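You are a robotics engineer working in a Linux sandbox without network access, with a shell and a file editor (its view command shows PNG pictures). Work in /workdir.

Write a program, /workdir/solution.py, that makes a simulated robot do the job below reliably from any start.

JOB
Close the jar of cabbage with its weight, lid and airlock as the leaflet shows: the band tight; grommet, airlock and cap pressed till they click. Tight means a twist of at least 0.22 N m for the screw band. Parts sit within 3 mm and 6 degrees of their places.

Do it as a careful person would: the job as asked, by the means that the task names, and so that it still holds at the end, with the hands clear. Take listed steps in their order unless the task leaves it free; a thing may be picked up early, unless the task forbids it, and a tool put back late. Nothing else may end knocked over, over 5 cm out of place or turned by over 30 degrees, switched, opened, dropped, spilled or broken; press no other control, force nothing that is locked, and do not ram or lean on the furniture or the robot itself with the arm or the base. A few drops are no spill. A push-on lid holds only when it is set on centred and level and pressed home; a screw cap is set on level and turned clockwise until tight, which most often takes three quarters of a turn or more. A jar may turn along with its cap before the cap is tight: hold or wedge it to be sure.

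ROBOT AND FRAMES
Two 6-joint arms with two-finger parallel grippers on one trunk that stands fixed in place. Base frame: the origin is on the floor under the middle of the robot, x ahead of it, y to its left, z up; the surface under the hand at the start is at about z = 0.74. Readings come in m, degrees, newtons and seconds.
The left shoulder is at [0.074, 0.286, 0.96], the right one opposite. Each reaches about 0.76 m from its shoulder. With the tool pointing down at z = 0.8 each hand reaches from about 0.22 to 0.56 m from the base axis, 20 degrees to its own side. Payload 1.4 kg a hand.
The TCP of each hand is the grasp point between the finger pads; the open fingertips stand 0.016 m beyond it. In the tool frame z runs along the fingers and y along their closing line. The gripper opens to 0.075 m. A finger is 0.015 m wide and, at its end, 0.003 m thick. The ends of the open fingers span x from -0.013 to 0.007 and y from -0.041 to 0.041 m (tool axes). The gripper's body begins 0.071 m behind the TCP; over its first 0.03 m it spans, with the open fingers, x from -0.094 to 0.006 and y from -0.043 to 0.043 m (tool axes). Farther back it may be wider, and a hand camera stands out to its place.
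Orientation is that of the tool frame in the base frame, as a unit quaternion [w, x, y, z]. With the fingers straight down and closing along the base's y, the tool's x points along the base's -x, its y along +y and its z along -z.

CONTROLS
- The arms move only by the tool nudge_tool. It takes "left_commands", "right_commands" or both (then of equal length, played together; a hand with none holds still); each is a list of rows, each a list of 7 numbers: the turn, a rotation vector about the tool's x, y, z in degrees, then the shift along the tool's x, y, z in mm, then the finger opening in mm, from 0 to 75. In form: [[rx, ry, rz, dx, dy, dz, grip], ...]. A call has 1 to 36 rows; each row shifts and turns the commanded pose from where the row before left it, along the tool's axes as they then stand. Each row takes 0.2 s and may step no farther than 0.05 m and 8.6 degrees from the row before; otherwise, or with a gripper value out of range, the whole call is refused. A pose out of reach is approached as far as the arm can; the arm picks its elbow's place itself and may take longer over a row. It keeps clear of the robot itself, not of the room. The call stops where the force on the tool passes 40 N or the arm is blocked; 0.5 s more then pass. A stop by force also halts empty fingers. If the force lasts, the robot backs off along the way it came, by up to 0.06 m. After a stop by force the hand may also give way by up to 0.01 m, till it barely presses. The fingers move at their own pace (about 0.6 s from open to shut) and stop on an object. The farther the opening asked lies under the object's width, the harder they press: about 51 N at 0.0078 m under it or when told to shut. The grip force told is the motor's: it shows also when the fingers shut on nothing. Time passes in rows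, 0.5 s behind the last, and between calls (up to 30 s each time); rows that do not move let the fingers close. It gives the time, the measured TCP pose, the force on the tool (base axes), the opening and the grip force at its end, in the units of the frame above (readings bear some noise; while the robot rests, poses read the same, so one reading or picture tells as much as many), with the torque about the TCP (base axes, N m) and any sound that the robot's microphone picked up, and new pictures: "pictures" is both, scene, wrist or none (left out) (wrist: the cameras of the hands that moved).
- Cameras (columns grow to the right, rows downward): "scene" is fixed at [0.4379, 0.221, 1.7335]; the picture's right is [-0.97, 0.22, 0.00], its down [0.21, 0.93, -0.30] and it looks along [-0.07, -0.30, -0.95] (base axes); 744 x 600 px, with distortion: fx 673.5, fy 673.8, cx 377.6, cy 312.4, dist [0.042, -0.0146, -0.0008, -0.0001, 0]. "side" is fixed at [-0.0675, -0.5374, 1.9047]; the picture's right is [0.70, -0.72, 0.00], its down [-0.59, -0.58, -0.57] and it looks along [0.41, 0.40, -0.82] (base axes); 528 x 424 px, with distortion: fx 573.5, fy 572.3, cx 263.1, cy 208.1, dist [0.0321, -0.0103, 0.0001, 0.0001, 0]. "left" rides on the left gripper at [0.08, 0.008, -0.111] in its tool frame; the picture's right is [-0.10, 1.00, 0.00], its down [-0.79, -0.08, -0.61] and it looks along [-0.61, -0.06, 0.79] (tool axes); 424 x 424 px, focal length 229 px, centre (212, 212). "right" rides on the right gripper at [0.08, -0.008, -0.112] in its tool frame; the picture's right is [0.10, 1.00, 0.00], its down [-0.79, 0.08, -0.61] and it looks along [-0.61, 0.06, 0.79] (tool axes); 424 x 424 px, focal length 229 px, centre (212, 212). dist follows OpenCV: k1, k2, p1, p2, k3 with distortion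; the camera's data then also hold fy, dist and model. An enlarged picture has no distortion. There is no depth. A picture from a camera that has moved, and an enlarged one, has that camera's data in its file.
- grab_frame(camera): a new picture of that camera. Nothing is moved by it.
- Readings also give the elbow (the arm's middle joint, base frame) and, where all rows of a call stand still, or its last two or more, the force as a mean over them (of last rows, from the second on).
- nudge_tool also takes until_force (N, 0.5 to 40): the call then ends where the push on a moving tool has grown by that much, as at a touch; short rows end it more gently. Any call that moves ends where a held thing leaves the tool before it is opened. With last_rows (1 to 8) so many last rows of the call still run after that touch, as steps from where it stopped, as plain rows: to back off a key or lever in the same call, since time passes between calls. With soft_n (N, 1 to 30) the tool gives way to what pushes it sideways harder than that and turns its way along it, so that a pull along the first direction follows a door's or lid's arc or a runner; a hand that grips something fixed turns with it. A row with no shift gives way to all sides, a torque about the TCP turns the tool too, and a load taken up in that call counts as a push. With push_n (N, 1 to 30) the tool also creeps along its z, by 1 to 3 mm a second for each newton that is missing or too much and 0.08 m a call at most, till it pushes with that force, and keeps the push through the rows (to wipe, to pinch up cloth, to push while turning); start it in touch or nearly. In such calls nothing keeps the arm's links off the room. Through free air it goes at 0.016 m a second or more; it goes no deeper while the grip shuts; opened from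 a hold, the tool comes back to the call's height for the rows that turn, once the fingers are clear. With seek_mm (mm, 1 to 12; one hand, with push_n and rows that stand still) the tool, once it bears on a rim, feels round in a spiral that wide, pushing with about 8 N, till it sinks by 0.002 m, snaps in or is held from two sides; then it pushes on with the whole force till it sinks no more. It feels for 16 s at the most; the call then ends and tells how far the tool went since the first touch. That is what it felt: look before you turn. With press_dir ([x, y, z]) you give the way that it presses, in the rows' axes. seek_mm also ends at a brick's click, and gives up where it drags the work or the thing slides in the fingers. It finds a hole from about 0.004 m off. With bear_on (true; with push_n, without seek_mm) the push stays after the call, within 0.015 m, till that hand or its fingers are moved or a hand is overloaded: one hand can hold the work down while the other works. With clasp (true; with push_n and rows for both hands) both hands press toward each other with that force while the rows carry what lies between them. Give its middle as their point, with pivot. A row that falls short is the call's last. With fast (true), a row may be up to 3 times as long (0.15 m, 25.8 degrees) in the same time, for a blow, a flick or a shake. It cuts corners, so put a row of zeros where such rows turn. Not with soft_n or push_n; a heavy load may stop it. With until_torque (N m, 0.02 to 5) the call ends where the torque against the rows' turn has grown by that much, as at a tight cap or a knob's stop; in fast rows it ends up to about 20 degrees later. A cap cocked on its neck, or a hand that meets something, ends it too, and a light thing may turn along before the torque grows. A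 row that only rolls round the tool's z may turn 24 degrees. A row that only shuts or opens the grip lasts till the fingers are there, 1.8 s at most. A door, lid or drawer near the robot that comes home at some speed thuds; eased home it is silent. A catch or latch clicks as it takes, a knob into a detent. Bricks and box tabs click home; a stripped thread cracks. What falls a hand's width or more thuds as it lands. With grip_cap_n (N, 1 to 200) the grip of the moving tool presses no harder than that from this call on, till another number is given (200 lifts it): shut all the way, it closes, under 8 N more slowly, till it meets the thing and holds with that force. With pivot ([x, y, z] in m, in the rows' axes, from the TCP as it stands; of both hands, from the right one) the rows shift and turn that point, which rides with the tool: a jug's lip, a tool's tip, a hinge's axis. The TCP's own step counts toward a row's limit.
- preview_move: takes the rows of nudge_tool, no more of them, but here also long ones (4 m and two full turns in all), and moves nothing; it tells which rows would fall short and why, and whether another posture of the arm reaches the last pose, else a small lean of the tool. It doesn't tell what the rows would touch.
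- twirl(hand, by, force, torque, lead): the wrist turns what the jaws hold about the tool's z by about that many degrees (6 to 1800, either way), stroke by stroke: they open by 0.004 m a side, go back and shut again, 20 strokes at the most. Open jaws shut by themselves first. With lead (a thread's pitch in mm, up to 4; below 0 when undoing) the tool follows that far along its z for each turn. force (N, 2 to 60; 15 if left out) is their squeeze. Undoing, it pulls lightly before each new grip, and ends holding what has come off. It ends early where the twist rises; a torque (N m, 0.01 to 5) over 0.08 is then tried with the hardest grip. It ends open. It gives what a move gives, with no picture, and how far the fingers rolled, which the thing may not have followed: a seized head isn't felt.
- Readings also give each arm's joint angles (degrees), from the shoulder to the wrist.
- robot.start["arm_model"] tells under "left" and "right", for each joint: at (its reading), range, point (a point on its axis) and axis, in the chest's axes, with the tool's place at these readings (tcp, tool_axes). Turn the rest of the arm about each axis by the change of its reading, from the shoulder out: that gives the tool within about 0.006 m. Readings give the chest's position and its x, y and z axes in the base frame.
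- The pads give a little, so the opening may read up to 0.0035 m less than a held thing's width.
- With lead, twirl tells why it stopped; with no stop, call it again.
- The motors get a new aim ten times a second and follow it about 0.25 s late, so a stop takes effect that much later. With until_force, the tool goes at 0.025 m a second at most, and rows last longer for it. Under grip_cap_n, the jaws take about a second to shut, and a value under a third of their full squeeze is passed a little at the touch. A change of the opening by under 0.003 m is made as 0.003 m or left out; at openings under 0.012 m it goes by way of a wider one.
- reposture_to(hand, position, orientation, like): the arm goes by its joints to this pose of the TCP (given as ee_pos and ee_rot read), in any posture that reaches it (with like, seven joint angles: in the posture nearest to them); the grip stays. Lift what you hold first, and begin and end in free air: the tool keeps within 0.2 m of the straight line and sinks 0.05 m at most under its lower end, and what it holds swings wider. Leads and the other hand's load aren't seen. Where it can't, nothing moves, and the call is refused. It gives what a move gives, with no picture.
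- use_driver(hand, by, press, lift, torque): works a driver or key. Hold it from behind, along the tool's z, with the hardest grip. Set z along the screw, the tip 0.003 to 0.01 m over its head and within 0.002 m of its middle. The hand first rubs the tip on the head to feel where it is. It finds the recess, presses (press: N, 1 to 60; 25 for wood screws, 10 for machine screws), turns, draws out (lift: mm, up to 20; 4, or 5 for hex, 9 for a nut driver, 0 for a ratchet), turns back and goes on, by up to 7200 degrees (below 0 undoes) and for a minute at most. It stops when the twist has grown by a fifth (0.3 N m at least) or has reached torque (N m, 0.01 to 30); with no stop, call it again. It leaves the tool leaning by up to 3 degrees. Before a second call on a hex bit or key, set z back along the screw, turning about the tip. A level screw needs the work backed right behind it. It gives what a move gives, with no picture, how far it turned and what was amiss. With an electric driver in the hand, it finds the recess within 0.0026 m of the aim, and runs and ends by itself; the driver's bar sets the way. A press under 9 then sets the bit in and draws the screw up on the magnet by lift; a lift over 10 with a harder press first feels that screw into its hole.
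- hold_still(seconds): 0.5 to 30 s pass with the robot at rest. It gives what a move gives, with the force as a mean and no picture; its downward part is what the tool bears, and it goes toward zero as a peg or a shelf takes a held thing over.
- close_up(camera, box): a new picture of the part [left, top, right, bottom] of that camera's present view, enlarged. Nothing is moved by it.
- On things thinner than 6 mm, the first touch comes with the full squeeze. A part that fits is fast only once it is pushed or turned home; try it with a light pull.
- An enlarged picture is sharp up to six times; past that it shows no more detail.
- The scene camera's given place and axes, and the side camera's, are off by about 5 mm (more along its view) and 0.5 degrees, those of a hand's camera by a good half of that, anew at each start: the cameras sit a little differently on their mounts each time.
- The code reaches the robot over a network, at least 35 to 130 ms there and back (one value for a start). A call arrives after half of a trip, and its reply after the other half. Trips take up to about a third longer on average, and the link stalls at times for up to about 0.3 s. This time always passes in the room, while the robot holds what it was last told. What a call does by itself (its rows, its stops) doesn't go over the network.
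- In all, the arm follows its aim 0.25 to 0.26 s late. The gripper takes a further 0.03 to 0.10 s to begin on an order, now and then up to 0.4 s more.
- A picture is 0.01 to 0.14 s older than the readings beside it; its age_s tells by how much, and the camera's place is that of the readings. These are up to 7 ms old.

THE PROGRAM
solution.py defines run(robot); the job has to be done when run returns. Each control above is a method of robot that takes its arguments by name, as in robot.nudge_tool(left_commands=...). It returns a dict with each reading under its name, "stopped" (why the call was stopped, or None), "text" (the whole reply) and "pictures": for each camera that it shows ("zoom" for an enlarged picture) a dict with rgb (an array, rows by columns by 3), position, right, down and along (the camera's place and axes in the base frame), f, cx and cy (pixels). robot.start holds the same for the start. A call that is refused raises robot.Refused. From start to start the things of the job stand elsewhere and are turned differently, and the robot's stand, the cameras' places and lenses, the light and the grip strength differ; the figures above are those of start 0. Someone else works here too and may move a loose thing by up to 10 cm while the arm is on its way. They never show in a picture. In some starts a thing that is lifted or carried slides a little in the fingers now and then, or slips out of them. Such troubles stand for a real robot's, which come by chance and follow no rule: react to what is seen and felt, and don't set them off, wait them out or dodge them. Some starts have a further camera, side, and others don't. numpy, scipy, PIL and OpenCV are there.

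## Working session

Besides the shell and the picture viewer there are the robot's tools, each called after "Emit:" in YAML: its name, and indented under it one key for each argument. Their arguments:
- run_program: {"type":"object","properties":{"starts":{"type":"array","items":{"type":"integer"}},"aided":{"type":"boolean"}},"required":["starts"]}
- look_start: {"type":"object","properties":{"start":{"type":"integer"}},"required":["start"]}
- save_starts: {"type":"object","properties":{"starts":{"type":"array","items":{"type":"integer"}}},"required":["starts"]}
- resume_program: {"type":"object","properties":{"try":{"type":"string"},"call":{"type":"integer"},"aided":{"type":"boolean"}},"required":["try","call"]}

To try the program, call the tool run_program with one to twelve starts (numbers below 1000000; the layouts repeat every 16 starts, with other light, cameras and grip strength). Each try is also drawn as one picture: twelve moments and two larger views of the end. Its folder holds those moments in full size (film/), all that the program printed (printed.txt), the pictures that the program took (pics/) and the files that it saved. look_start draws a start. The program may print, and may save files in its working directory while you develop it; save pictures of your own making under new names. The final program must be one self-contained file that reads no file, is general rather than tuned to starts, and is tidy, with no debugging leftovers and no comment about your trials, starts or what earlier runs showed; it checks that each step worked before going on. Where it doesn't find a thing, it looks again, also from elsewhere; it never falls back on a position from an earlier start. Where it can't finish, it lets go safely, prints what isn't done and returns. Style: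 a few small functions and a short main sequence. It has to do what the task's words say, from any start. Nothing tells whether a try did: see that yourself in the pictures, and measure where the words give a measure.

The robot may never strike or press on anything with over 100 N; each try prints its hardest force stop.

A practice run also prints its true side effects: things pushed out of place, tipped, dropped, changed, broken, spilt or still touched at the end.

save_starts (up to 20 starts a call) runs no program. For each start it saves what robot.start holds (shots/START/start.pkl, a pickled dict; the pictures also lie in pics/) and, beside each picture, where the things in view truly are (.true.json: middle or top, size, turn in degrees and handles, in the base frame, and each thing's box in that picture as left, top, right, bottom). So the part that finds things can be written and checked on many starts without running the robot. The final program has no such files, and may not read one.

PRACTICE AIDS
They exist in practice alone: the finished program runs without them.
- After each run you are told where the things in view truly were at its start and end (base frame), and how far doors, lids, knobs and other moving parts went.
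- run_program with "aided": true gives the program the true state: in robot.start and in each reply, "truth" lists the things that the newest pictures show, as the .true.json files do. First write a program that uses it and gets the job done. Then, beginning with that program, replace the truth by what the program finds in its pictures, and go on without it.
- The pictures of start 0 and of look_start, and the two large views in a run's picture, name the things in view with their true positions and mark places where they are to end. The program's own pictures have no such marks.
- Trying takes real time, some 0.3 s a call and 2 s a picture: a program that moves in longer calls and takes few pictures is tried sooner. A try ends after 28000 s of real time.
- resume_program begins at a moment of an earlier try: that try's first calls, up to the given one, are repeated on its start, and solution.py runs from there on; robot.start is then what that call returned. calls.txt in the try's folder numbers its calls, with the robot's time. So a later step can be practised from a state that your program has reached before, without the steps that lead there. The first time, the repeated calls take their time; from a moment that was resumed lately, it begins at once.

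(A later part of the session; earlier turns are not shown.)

```bash
cd /workdir && ls -la . src dev runs && wc -l src/*.py
```

```text
.:
total 104
drwxr-xr-x  9 agent agent  4096 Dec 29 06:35 .
drwxr-xr-x 22 root  root   4096 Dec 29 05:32 ..
drwxr-xr-x  2 agent agent  4096 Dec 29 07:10 __pycache__
drwxr-xr-x  2 agent agent  4096 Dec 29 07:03 dev
drwxr-xr-x  2 agent agent  4096 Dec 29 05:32 pics
drwxr-xr-x 44 agent agent  4096 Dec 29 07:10 runs
drwxr-xr-x 34 agent agent  4096 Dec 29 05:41 shots
-rw-r--r--  1 agent agent 60320 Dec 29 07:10 solution.py
drwxr-xr-x  2 agent agent  4096 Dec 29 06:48 src
drwxr-xr-x  3 agent agent  4096 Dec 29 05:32 start0

dev:
total 172
drwxr-xr-x 2 agent agent 4096 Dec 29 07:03 .
drwxr-xr-x 9 agent agent 4096 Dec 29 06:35 ..
-rw-r--r-- 1 agent agent  294 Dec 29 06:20 bad.py
-rw-r--r-- 1 agent agent 2817 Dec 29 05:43 base0.py
-rw-r--r-- 1 agent agent 2265 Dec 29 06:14 bundle.py
-rw-r--r-- 1 agent agent 1708 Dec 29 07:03 common.py
-rw-r--r-- 1 agent agent  246 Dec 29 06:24 ed.py
-rw-r--r-- 1 agent agent  702 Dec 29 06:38 fake.py
-rw-r--r-- 1 agent agent 1537 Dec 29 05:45 ik0.py
-rw-r--r-- 1 agent agent 1418 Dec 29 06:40 j1.py
-rw-r--r-- 1 agent agent  532 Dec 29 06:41 j2.py
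-rw-r--r-- 1 agent agent 1559 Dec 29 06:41 j3.py
-rw-r--r-- 1 agent agent 1194 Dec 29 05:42 kin0.py
-rw-r--r-- 1 agent agent 3411 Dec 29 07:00 lib.py
-rwxr-xr-x 1 agent agent  166 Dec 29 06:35 mk.sh
-rw-r--r-- 1 agent agent  880 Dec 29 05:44 mont.py
-rw-r--r-- 1 agent agent 1028 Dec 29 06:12 obs.py
-rw-r--r-- 1 agent agent  925 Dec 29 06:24 obs2.py
-rw-r--r-- 1 agent agent 1786 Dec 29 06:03 p1.py
-rw-r--r-- 1 agent agent 1825 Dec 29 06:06 p2.py
-rw-r--r-- 1 agent agent  797 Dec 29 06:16 p3.py
-rw-r--r-- 1 agent agent 1773 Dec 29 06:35 p4.py
-rw-r--r-- 1 agent agent 1252 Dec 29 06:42 p5.py
-rw-r--r-- 1 agent agent 2062 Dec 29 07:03 p6.py
-rw-r--r-- 1 agent agent 1405 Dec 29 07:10 p7.py
-rw-r--r-- 1 agent agent 2062 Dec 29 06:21 s1.py
-rw-r--r-- 1 agent agent  163 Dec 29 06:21 s1.sh
-rw-r--r-- 1 agent agent 1476 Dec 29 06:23 s2.py
-rw-r--r-- 1 agent agent 1826 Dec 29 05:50 shapes0.py
-rw-r--r-- 1 agent agent  381 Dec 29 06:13 show.py
-rw-r--r-- 1 agent agent 1227 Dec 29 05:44 t1.py
-rw-r--r-- 1 agent agent 1868 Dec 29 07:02 t10.py
-rw-r--r-- 1 agent agent  618 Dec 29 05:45 t2.py
-rw-r--r-- 1 agent agent 1708 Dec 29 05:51 t3.py
-rw-r--r-- 1 agent agent 2555 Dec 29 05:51 t4.py
-rw-r--r-- 1 agent agent 1406 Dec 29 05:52 t5.py
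-rw-r--r-- 1 agent agent  782 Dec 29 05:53 t6.py
-rw-r--r-- 1 agent agent 2766 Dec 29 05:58 t7.py
-rw-r--r-- 1 agent agent  808 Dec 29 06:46 t8.py
-rw-r--r-- 1 agent agent  905 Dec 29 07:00 t9.py
-rw-r--r-- 1 agent agent 6624 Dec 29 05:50 vis0.py
-rw-r--r-- 1 agent agent 2229 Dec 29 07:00 wrap.py

runs:
total 176
drwxr-xr-x 44 agent agent 4096 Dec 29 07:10 .
drwxr-xr-x  9 agent agent 4096 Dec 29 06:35 ..
drwxr-xr-x  4 agent agent 4096 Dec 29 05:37 002_start13
drwxr-xr-x  4 agent agent 4096 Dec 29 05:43 004_start0
drwxr-xr-x  4 agent agent 4096 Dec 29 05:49 005_start15
drwxr-xr-x  4 agent agent 4096 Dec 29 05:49 005_start2
drwxr-xr-x  4 agent agent 4096 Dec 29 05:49 005_start31
drwxr-xr-x  4 agent agent 4096 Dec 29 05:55 006_start0
drwxr-xr-x  4 agent agent 4096 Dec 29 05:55 006_start1
drwxr-xr-x  4 agent agent 4096 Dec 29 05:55 006_start10
drwxr-xr-x  4 agent agent 4096 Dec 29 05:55 006_start11
drwxr-xr-x  4 agent agent 4096 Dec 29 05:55 006_start14
drwxr-xr-x  4 agent agent 4096 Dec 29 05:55 006_start3
drwxr-xr-x  4 agent agent 4096 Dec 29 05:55 006_start4
drwxr-xr-x  4 agent agent 4096 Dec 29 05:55 006_start5
drwxr-xr-x  4 agent agent 4096 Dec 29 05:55 006_start6
drwxr-xr-x  4 agent agent 4096 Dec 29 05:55 006_start7
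drwxr-xr-x  4 agent agent 4096 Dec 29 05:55 006_start8
drwxr-xr-x  4 agent agent 4096 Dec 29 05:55 006_start9
drwxr-xr-x  4 agent agent 4096 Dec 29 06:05 007_start0
drwxr-xr-x  4 agent agent 4096 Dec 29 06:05 007_start16
drwxr-xr-x  4 agent agent 4096 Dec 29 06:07 008_start0
drwxr-xr-x  4 agent agent 4096 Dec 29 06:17 009_start32
drwxr-xr-x  4 agent agent 4096 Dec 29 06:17 009_start33
drwxr-xr-x  4 agent agent 4096 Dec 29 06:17 009_start34
drwxr-xr-x  4 agent agent 4096 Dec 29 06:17 009_start35
drwxr-xr-x  4 agent agent 4096 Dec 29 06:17 009_start36
drwxr-xr-x  4 agent agent 4096 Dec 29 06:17 009_start37
drwxr-xr-x  4 agent agent 4096 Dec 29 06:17 009_start38
drwxr-xr-x  4 agent agent 4096 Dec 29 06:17 009_start39
drwxr-xr-x  4 agent agent 4096 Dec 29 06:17 009_start40
drwxr-xr-x  4 agent agent 4096 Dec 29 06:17 009_start42
drwxr-xr-x  4 agent agent 4096 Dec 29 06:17 009_start43
drwxr-xr-x  4 agent agent 4096 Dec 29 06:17 009_start46
drwxr-xr-x  4 agent agent 4096 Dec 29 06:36 010_start10
drwxr-xr-x  4 agent agent 4096 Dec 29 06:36 010_start27
drwxr-xr-x  4 agent agent 4096 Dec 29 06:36 010_start45
drwxr-xr-x  4 agent agent 4096 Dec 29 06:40 011_start10
drwxr-xr-x  4 agent agent 4096 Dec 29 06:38 011_start45
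drwxr-xr-x  4 agent agent 4096 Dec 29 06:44 012_start10
drwxr-xr-x  4 agent agent 4096 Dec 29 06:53 013_start10
drwxr-xr-x  4 agent agent 4096 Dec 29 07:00 014_start10
drwxr-xr-x  4 agent agent 4096 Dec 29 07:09 015_start10
drwxr-xr-x  4 agent agent 4096 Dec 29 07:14 016_start10

src:
total 76
drwxr-xr-x 2 agent agent  4096 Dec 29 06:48 .
drwxr-xr-x 9 agent agent  4096 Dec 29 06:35 ..
-rw-r--r-- 1 agent agent  4370 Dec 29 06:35 a_geom.py
-rw-r--r-- 1 agent agent  7571 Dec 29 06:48 b_shapes.py
-rw-r--r-- 1 agent agent  9303 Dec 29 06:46 c_view.py
-rw-r--r-- 1 agent agent  3597 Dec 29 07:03 d_parts.py
-rw-r--r-- 1 agent agent  8464 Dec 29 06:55 e_room.py
-rw-r--r-- 1 agent agent 10866 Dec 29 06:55 f_arm.py
-rw-r--r-- 1 agent agent  3805 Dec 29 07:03 g_plan.py
-rw-r--r-- 1 agent agent  7002 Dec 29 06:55 h_work.py
  139 src/a_geom.py
  155 src/b_shapes.py
  169 src/c_view.py
   46 src/d_parts.py
  164 src/e_room.py
  202 src/f_arm.py
   66 src/g_plan.py
  153 src/h_work.py
 1094 total
```

```bash
cd /workdir && cat src/a_geom.py src/b_shapes.py src/c_view.py
```

```text
"""Closes a jar of cabbage with its weight, lid and airlock, in the leaflet's order."""
from collections import namedtuple

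import cv2
import numpy as np
from scipy.optimize import least_squares
from scipy.spatial import cKDTree
from scipy.spatial.transform import Rotation

UP = np.array([0.0, 0.0, 1.0])
TABLE = 0.74
RAD = np.pi / 180
MM = 0.001


class Failed(Exception):
    """A step did not work."""


# ---------------------------------------------------------------- geometry

def norm(v):
    return np.linalg.norm(v, axis=-1)


def unit(v):
    v = np.asarray(v, float)
    return v / (norm(v)[..., None] + 1e-12)


def rot(v):
    v = np.array(v, float)
    return Rotation.from_rotvec(v.reshape(-1, 3)).as_matrix().reshape(v.shape + (3,))


def rotvec(R):
    return Rotation.from_matrix(R).as_rotvec()


def angle(a, b):
    return np.arccos(np.clip(np.sum(a * b, -1), -1, 1))


def frame(R=np.eye(3), p=np.zeros(3)):
    T = np.zeros(np.broadcast_shapes(np.shape(R)[:-2], np.shape(p)[:-1]) + (4, 4))
    T[..., :3, :3], T[..., :3, 3], T[..., 3, 3] = R, p, 1
    return T


def carry(T, X):
    """The points X, given in the frame T, in the outer frame."""
    return X @ np.swapaxes(T[..., :3, :3], -1, -2) + (T[..., None, :3, 3] if np.ndim(X) > 1 else T[..., :3, 3])


def shifted(T, d):
    return frame(p=d) @ T


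def turned(T, v, about):
    return frame(rot(v), about - rot(v) @ about) @ T


def between(A, B, t):
    t = np.asarray(t, float)[..., None]
    return frame(rot(t * rotvec(B[:3, :3] @ A[:3, :3].T)) @ A[:3, :3], A[:3, 3] + t * (B - A)[:3, 3])


def align(a, b):
    """The rotation vector that takes direction a to direction b."""
    return unit(np.cross(a, b)) * angle(a, b)[..., None]


def heading(az):
    return np.stack([np.cos(az), np.sin(az), 0 * az], -1)


def leaning(az, lean):
    """Tool axes with the fingers down, their tips swung by lean toward the heading az."""
    return rot(np.multiply.outer(az, UP)) @ rot(np.multiply.outer(lean, [0, -1, 0])) @ np.diag([-1.0, 1, -1])


# ---------------------------------------------------------------- arm kinematics

SIDES = {'left': 1, 'right': -1}
LIMITS = np.radians([[-140, 140], [-88, 118], [16, 175], [-88, 88], [-88, 88], [-118, 118]])
LINKS = np.array([[0, 0, 0], [0.02, 0, 0], [0, 0, 0.264], [0.245, 0, 0.06], [0.074, 0, 0], [0, 0, 0]])
AXES = np.eye(3)[[2, 1, 1, 1, 2, 0]]
FLANGE = frame([[0, 0, 1], [0, 1, 0], [-1, 0, 0]], [0.1663, 0, -0.044])


def shoulder(side):
    return np.array([0.06, 0.3 * SIDES[side], 0.96])


def chain(side, q):
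    """The frames of the six joints and of the tool."""
    q = q - np.array([0, 0, np.pi / 2, 0, 0, 0])
    frames = [frame(p=shoulder(side))]
    for j in range(6):
        frames.append(frames[-1] @ frame(rot(q[..., j, None] * AXES[j]), LINKS[j]))
    return frames[1:] + [frames[-1] @ FLANGE]


def fk(side, q):
    return chain(side, q)[-1]


def jacobian(side, q):
    *joints, tool = chain(side, q)
    axes = [F[:3, :3] @ a for F, a in zip(joints, AXES)]
    return np.array([np.r_[np.cross(a, (tool - F)[:3, 3]), a] for F, a in zip(joints, axes)]).T


def ik(side, T):
    x, z = T[..., :3, 0], T[..., :3, 2]
    wrist = T[..., :3, 3] - 0.044 * x - 0.1663 * z - shoulder(side)
    az = np.arctan2(wrist[..., 1], wrist[..., 0])
    out, left = heading(az), heading(az + np.pi / 2)
    xo, xl, zo, zl = [np.sum(u * v, -1) for u in (x, z) for v in (out, left)]
    pitch, yaw = np.arctan2(-z[..., 2], zo), np.arcsin(np.clip(zl, -1, 1))
    c, s = np.cos(pitch), np.sin(pitch)
    roll = np.arctan2(xl * np.cos(yaw) - (xo * c - x[..., 2] * s) * np.sin(yaw), -xo * s - x[..., 2] * c)
    r, h = norm(wrist[..., :2]) - 0.02 - 0.074 * c, wrist[..., 2] + 0.074 * s
    upper, fore = 0.264, np.hypot(0.245, 0.06)
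    bend = np.arccos(np.clip((r * r + h * h - upper ** 2 - fore ** 2) / (2 * upper * fore), -1, 1))
    lift = np.arctan2(r, h) - np.arctan2(fore * np.sin(bend), upper + fore * np.cos(bend))
    elbow = bend + np.arctan2(0.06, 0.245)
    return np.stack([az, lift, elbow, pitch - lift - elbow + np.pi / 2, yaw, roll], -1)


def leeway(q):
    """How far the joints are from their nearest limit."""
    return np.minimum(q - LIMITS[:, 0], LIMITS[:, 1] - q).min(-1)


def read_pose(reading, side):
    return frame(Rotation.from_quat(np.roll(reading[side + '_ee_rot'], -1)).as_matrix(), reading[side + '_ee_pos'])


# ---------------------------------------------------------------- shapes

def posed(centre, axis):
    return frame(rot(align(UP, unit(np.asarray(axis) + [1e-6, 0, 0]))), centre)


def tube_gap(P, radius, low, high, bore=-1.0):
    """Signed distance of points from a cylinder or tube about the z axis."""
    r, h = norm(P[..., :2]), np.abs(P[..., 2] - (low + high) / 2) - (high - low) / 2
    r = np.maximum(r - radius, bore - r)
    return np.hypot(np.maximum(r, 0), np.maximum(h, 0)) + np.minimum(np.maximum(r, h), 0)


def box_gap(P, half):
    d = np.abs(P) - half
    return norm(np.maximum(d, 0)) + np.minimum(d.max(-1), 0)


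def strokes(corners, step):
    """Points and tangents along a chain of straight lines."""
    X, tangents = [], []
    for a, b in zip(corners[:-1], corners[1:]):
        n = max(1, round(norm(b - a) / step))
        X.append(a + np.outer((np.arange(n) + 0.5) / n, b - a))
        tangents.append(np.tile(unit(b - a), (n, 1)))
    return np.concatenate(X), np.concatenate(tangents)


class Turned:
    """A solid of revolution about z, its origin at half height.

    profile: (radius, height, crispness of the circle there), anticlockwise, in mm.
    bulk: tubes (radius, from, to, bore) that enclose it. core: its opaque part, if it is see-through.
    """

    def __init__(self, profile, bulk, core=None):
        profile = np.array(profile, float)
        self.height = profile[:, 1].max() * MM
        self.bulk = np.array([(*tube, -1000)[:4] for tube in bulk]) * MM - [0, self.height / 2, self.height / 2, 0]
        self.corners, self.crisp = profile[:, :2] * MM - [0, self.height / 2], profile[:, 2]
        self.radius = self.corners[:, 0].max()
        self.size = np.hypot(self.radius, self.height / 2)
        self.step = min(2 * MM, self.size / 14)
        self.sides = np.roll(self.corners, -1, 0) - self.corners
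        self.normals = unit(self.sides[:, ::-1] * [1, -1])
        self.convex = np.sum(np.roll(self.normals, 1, 0) * self.sides, 1) < 0
        counts = (2 * np.pi * self.corners[:, 0] / self.step).astype(int) * (self.crisp >= 0)
        self.circle = np.repeat(np.arange(len(counts)), counts)
        self.phase = np.concatenate([(np.arange(n) + 0.5) / max(n, 1) for n in counts]) * 2 * np.pi
        self.clear = core is not None
        solid = np.zeros((int(self.height * 1e4) + 9, int(self.radius * 1e4) + 4), np.uint8)
        cv2.fillPoly(solid, [np.round(np.array(core or profile)[:, :2] * 10 + [0, 4]).astype(np.int32)], 1)
        self.solid = cv2.erode(solid, np.ones((3, 3), np.uint8)) > 0
        self.hull = np.array([k * r * heading(t) + h * UP for r, *ends, _ in self.bulk for h in ends
                              for k in (1, 0.75) for t in np.arange(16) * np.pi / 8])

    def gap(self, P):
        return np.min([tube_gap(P, *c) for c in self.bulk], 0)

    def contains(self, P):
        rows, columns = self.solid.shape
        return self.solid[np.clip(((P[..., 2] + self.height / 2) * 1e4 + 4.5).astype(int), 0, rows - 1),
                          np.clip((norm(P[..., :2]) * 1e4 + 0.5).astype(int), 0, columns - 1)]

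    def edges(self, eye):
        """The points, tangents and weights of the edges seen from eye."""
        k, az, far = self.circle, np.arctan2(eye[1], eye[0]), norm(eye[:2]) + 1e-9
        out = heading(self.phase + az)
        X = [out * self.corners[k, :1] + UP * self.corners[k, 1:]]
        sight = np.c_[np.sum((eye - X[0]) * out, 1), eye[2] - X[0][:, 2]]
        below, above = np.sum(self.normals[k - 1] * sight, 1), np.sum(self.normals[k] * sight, 1)
        crease = (below > 0) & (above > 0) | self.clear
        weights = [np.where((below * above < 0) & self.convex[k], 1, self.crisp[k] * crease)]
        tangents = [np.cross(UP, out)]
        for n, p, side, crisp in zip(self.normals, self.corners, self.sides, self.crisp):
            cos = (p[0] - n[1] * (eye[2] - p[1]) / n[0]) / far if n[0] > 0.2 and crisp >= 0 else 2
            count = round(norm(side) * far / norm(eye) / self.step)
            for sign in (1, -1) if abs(cos) < 1 and count else ():
                plane = np.array([heading(az + sign * np.arccos(cos)), UP])
                X.append((p + np.outer((np.arange(count) + 0.5) / count, side)) @ plane)
                tangents.append(np.tile(unit(side) @ plane, (count, 1)))
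                weights.append(np.ones(count))
        X, tangents, weights = map(np.concatenate, (X, tangents, weights))
        keep = np.flatnonzero(weights)
        reach = np.r_[0.3, 0.6, np.arange(1, 2000 * self.size, 500 * self.step)] * MM
        keep = keep[~self.contains(X[keep, None] + unit(eye - X[keep])[:, None] * reach[:, None]).any(1)]
        return X[keep], tangents[keep], weights[keep]


class Board:
    """A square wooden board with rounded corners."""
    height = 18 * MM

    def __init__(self, width):
        self.half = np.array([width, width, self.height]) / 2
        self.size, self.step, corner = norm(self.half), 4 * MM, 9 * MM
        outline = [(width / 2 - corner) * 2 ** 0.5 * heading((k + 0.5) * np.pi / 2) + corner * heading((k + t) * np.pi / 2)
                   for k in range(4) for t in (0, 0.33, 0.67, 1)]
        self.outline, self.tangents = strokes(np.array(outline + outline[:1]), self.step)
        self.hull = self.outline + UP * self.height / 2

    def gap(self, P):
        return box_gap(P, self.half)

    def contains(self, P):
        return self.gap(P) < -MM

    def edges(self, eye):
        X, lift = self.outline, UP * self.height / 2
        near = np.sum((eye - X) * np.cross(self.tangents, UP), 1) > 0.04 * eye[2]
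        return (np.r_[X + lift, X[near] - lift], np.r_[self.tangents, self.tangents[near]],
                np.r_[np.ones(len(X)), np.full(near.sum(), 0.5)])


class Leaflet:
    """A sheet that leans back on a prop; its foot runs along y."""
    half = np.array([0.0965, 0.21, 0.1325])
    height, size, step = 2 * half[2], norm(half), 0.01
    hull = np.array([(x, y, z) for x, z in ((-1, -1), (0.39, 1), (1, -1)) for y in (-1, 1)]) * half

    def gap(self, P):
        return np.maximum(box_gap(P, self.half), (P - self.hull[0]) @ unit(np.cross(self.hull[2] - self.hull[0], [0, 1, 0])))

    def edges(self, eye):
        X, tangents = strokes(self.hull[[0, 1, 3, 2, 0]], self.step)
        return X, tangents, np.ones(len(X))


class Fingers:
    """The gripper's fingers in the tool frame, at a given opening."""
    size, step = 0.04, 1.5 * MM

    def __init__(self, opening):
        self.half = opening / 2

    def edges(self, eye):
        lines = [[(6.08, 0.3, 15.93), (6.08, 2.44, 15.93), (6.17, 7.52, -12.41), (6.47, 15.63, -32.31)],
                 [(-4.49, 0, 15.75), (-26.2, 0.46, -8.05)]]
        parts = [strokes((np.array(line) * MM + [0, self.half, 0]) * [1, s, 1], self.step)
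                 for line in lines for s in (1, -1)]
        X, tangents = map(np.concatenate, zip(*parts))
        return X, tangents, np.ones(len(X))

    @staticmethod
    def section(z):
        """How far back a finger reaches and how thick it is at z, all in mm."""
        return np.interp(z, [-56, -8, 16], [-105, -26, -4.5]), np.interp(z, [-56, -32, -12, 16], [25, 15.6, 7.5, 2.5])

    def contains(self, P, margin=0.7):
        x, y, z = P[..., 0] / MM, (np.abs(P[..., 1]) - self.half) / MM, P[..., 2] / MM
        back, thick = self.section(z)
        finger = (y > -margin) & (y < thick + margin) & (z < 16 + margin) & (x > back - margin)
        return (x < 6.2 + margin) & (z > -170) & (x > -106) & (finger | (z < -68) & (np.abs(P[..., 1]) < 0.045))


# ---------------------------------------------------------------- fitting shapes to pictures

def likeness(rgb, colours, tolerance):
    """How near each pixel is to a range of colours, 0 to 1."""
    def features(c):
        return np.log(np.float32(c) + 8) @ np.float32([[1, 0, 0], [-1, -1, 0.15], [0, 1, 0]])
    pixels, ends, least = features(rgb), features(colours), np.inf
    for a, b in zip(ends[:-1], ends[1:]):
        nearest = a + np.clip((pixels - a) @ (b - a) / np.sum((b - a) ** 2), 0, 1)[..., None] * (b - a)
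        least = np.minimum(least, norm(pixels - nearest) / (tolerance * (1 + 2.5 * norm(nearest[..., :2]))))
    return np.exp(-0.5 * least ** 2)


class View:
    """A picture without distortion, the camera's place, and the things that may hide others in it."""

    def __init__(self, picture, gains=1.0):
        self.R = rot(rotvec(np.c_[picture['right'], picture['down'], picture['along']]))
        self.eye, self.screens = np.array(picture['position']), []
        self.f, self.centre = picture['f'], np.array([picture['cx'], picture['cy']]) - 0.5
        self.rgb = cv2.GaussianBlur(picture['rgb'].astype(np.float32), (0, 0), 1.0) * np.float32(gains)
        self.extent, self.tint, self.maps = np.array(self.rgb.shape[1::-1]), np.ones_like(self.rgb[..., 0]), {}

    @property
    def camera(self):
        return frame(self.R, self.eye)

    @camera.setter
    def camera(self, T):
        self.R, self.eye = T[:3, :3], T[:3, 3]

    def favour(self, colours):
        """From now on edges count less where none of these colours is near."""
        self.maps, self.tint = {}, 0.4 + 0.6 * cv2.dilate(np.float32(likeness(self.rgb, colours, 0.07)), np.ones((9, 9)))
        return self

    def pixel(self, X):
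        d = (X - self.eye) @ self.R
        return self.centre + self.f * d[..., :2] / np.maximum(d[..., 2:], 1e-3)

    def scale(self, X):
        return self.f / np.maximum((X - self.eye) @ self.R[:, 2], 1e-3)

    def ray(self, u):
        u = (u - self.centre) / self.f
        return np.concatenate([u, np.ones_like(u[..., :1])], -1) @ self.R.T

    def at_height(self, u, z):
        ray = self.ray(u)
        return self.eye + ray * (z - self.eye[2]) / np.minimum(ray[..., 2:], -1e-3)

    def box(self, centre, radius):
        """The part of the picture that shows a ball, or None."""
        u, r = self.pixel(centre), radius * self.scale(centre) / (unit(centre - self.eye) @ self.R[:, 2])
        low, high = np.maximum(u - r, 0), np.minimum(u + r, self.extent)
        return [int(v) for v in (*low, *high)] if (high - low).min() > max(0.7 * r, 8) else None

    def outline(self, shape, T, screened=True):
        """A shape's edge points, their pixels, normals and weights, and the share that is in sight."""
        X, tangents, weights = shape.edges(carry(np.linalg.inv(T), self.eye))
        X, tangents = carry(T, X), tangents @ T[:3, :3].T
        u = self.pixel(X)
        normals = unit(self.pixel(X + 1e-4 * tangents) - u)[:, ::-1] * [-1, 1]
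        seen = (np.abs(u - self.extent / 2) < self.extent / 2 - 4).all(1) | (not screened)
        for screen, S in self.screens if screened else ():
            P, eye = carry(np.linalg.inv(S), X), carry(np.linalg.inv(S), self.eye)
            sight = unit(eye - P)
            reach = np.linspace(-1.5, 1.5, 60) * screen.size - np.sum(P * sight, 1)[:, None]
            seen &= ~screen.contains(P[:, None] + sight[:, None] * np.maximum(reach, MM)[..., None]).any(1)
        return X[seen], u[seen], normals[seen], weights[seen], weights[seen].sum() / weights.sum()

    def crossings(self, u, normals, reach):
        """The four clearest edges along each normal: their offsets and strengths."""
        steps = np.arange(-reach, reach + 1)
        line = np.float32(u[:, None] + np.arange(-reach - 5, reach + 6)[:, None] * normals[:, None])
        across = np.float32(normals[:, None, ::-1] * [-2.5, 2.5])
        profile = sum(cv2.remap(self.rgb, line + k * across, None, cv2.INTER_LINEAR, borderMode=cv2.BORDER_REPLICATE)
                      for k in (-1, 0, 1)) / 3
        slope = norm(profile[:, 2:] - profile[:, :-2]) / 2
        before, here, after = slope[:, 3:-5], slope[:, 4:-4], slope[:, 5:-3]
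        offsets = steps + np.clip(0.5 * (before - after) / np.minimum(before - 2 * here + after, -1e-9), -0.5, 0.5)
        relief = np.maximum(here - np.minimum(slope[:, :-8], slope[:, 8:]), 0) / (profile[:, 5:-5].mean(2) + 40)
        strengths = (here >= before) * (here > after) * relief ** 2 / (relief ** 2 + 0.014 ** 2)
        best = np.argsort(-strengths, 1)[:, :4]
        return np.take_along_axis(offsets, best, 1), np.take_along_axis(strengths, best, 1)

    def directions(self, shrink):
        """Maps of how clearly an edge runs through each pixel, for twelve directions of its normal."""
        small = cv2.resize(np.log(self.rgb + 20), None, fx=shrink, fy=shrink, interpolation=cv2.INTER_AREA)
        gx, gy = cv2.Sobel(small, -1, 1, 0) / 8, cv2.Sobel(small, -1, 0, 1) / 8
        xx, yy, xy = (gx * gx).sum(2), (gy * gy).sum(2), (gx * gy).sum(2)
        maps = [((xx - yy) * np.cos(t) + 2 * xy * np.sin(t)) / (xx + yy + 0.035 ** 2) for t in np.arange(12) * np.pi / 6]
        return np.maximum(np.float32(maps), 0) ** 2 * cv2.resize(self.tint, xx.shape[::-1], interpolation=cv2.INTER_AREA)


def belief(shift, tilt, spin=1e-4, axis=UP):
    """The information matrix of a pose known to within these spreads (m, rad)."""
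    H = np.diag(np.r_[np.ones(3) / np.square(shift), np.ones(3) / tilt ** 2])
    H[3:, 3:] += np.outer(axis, axis) * (1 / spin ** 2 - 1 / tilt ** 2)
    return H


def difference(A, B):
    return np.r_[(A - B)[:3, 3], rotvec(A[:3, :3] @ B[:3, :3].T)]


Match = namedtuple('Match', 'pose share evidence')


def fit(views, shape, T, prior, slack=1.5 * MM):
    """Moves a shape on to the edges in the views, held toward T by the prior."""
    home = T
    for stage in (1, 0.55, 0.3, 0.15):
        terms, step = [], np.zeros(6)
        for view in views:
            X, u, normals, weights, _ = view.outline(shape, T)
            if len(X) >= 12:
                spread, d = max(stage * slack * view.scale(T[:3, 3]), 1.0), (X - view.eye) @ view.R
                offsets, strengths = view.crossings(u, normals, int(2.5 * spread) + 2)
                J = np.c_[normals, -np.sum(normals * d[:, :2], 1) / d[:, 2]] * view.f / d[:, 2:] @ view.R.T
                terms.append((np.c_[J, np.cross(X - T[:3, 3], J)] / spread, offsets / spread, strengths, weights))
        if not terms:
            break
        J, offsets, strengths, weights = map(np.concatenate, zip(*terms))
        for s in (1, 1, 0.85, 0.7, 0.7):
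            match = strengths * np.exp(-0.5 * ((offsets - (J @ step)[:, None]) / s) ** 2)
            total = match.sum(1) + 1e-9
            weighted = J.T * weights * total / (total + 0.25) * np.minimum(1, 1.5 * strengths.max(1)) / (9 * s * s)
            step = np.linalg.solve(weighted @ J + prior, weighted @ ((match * offsets).sum(1) / total) + prior @ difference(home, T))
        T = shifted(turned(T, step[3:], T[:3, 3]), step[:3])
    verdicts = np.array([judge(view, shape, T) for view in views])
    return Match(T, verdicts[:, 0].mean(), verdicts[:, 1].sum())


def judge(view, shape, T):
    """What share of a shape's edges the view shows, and by how much those outweigh the missing ones."""
    X, u, normals, weights, in_sight = view.outline(shape, T)
    if len(X) < 12:
        return 0.0, -1.0
    pitch = shape.step * view.scale(T[:3, 3])
    spread = max(0.13 * pitch, 1.0)
    offsets, strengths = view.crossings(u, normals, int(2.5 * spread) + 2)
    match = (strengths * np.exp(-0.5 * (offsets / spread) ** 2)).max(1)
    apart = u[:, None] - u
    crowd = np.exp(-0.5 * (np.sum(apart * normals, 2) / (1.5 * spread)) ** 2 - 0.5 * (norm(apart) / pitch) ** 2)
    weights = weights / crowd.sum(1)
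    return match @ weights / weights.sum() * min(1, in_sight / 0.3), (match - 0.3) @ weights * shape.step / shape.size


def sweep(view, shape, poses, reach, grain=0.45):
    """Slides each pose across the picture to where its edges match best; gives them, the best first."""
    scale = view.scale(poses[0][:3, 3])
    shrink = round(min(1, 1 / (grain * shape.step * scale)), 2)
    maps = view.maps[shrink] = view.maps[shrink] if shrink in view.maps else view.directions(shrink)
    r = int(reach * scale * shrink) + 1
    limit, maps = np.array(maps.shape[:0:-1]) + r, np.pad(maps, ((0, 0), (2 * r + 1,) * 2, (2 * r + 1,) * 2))
    found = []
    for T in poses:
        _, u, normals, weights, _ = view.outline(shape, T, screened=False)
        way = np.round(np.arctan2(normals[:, 1], normals[:, 0]) * 12 / np.pi).astype(int) % 12
        u = np.clip(np.round((u + 0.5) * shrink - 0.5), -r - 1, limit).astype(int) + r + 1
        score = np.zeros((2 * r + 1, 2 * r + 1), np.float32)
        for (x, y), k, w in zip(u.tolist(), way.tolist(), weights.tolist()):
            score += w * maps[k, y:y + 2 * r + 1, x:x + 2 * r + 1]
        offset = (np.array(np.unravel_index(score.argmax(), score.shape))[::-1] - r) / shrink
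        found.append((score.max() / weights.sum(), shifted(T, view.R[:, :2] @ offset / view.scale(T[:3, 3]))))
    return [T for _, T in sorted(found, key=lambda entry: -entry[0])]
```

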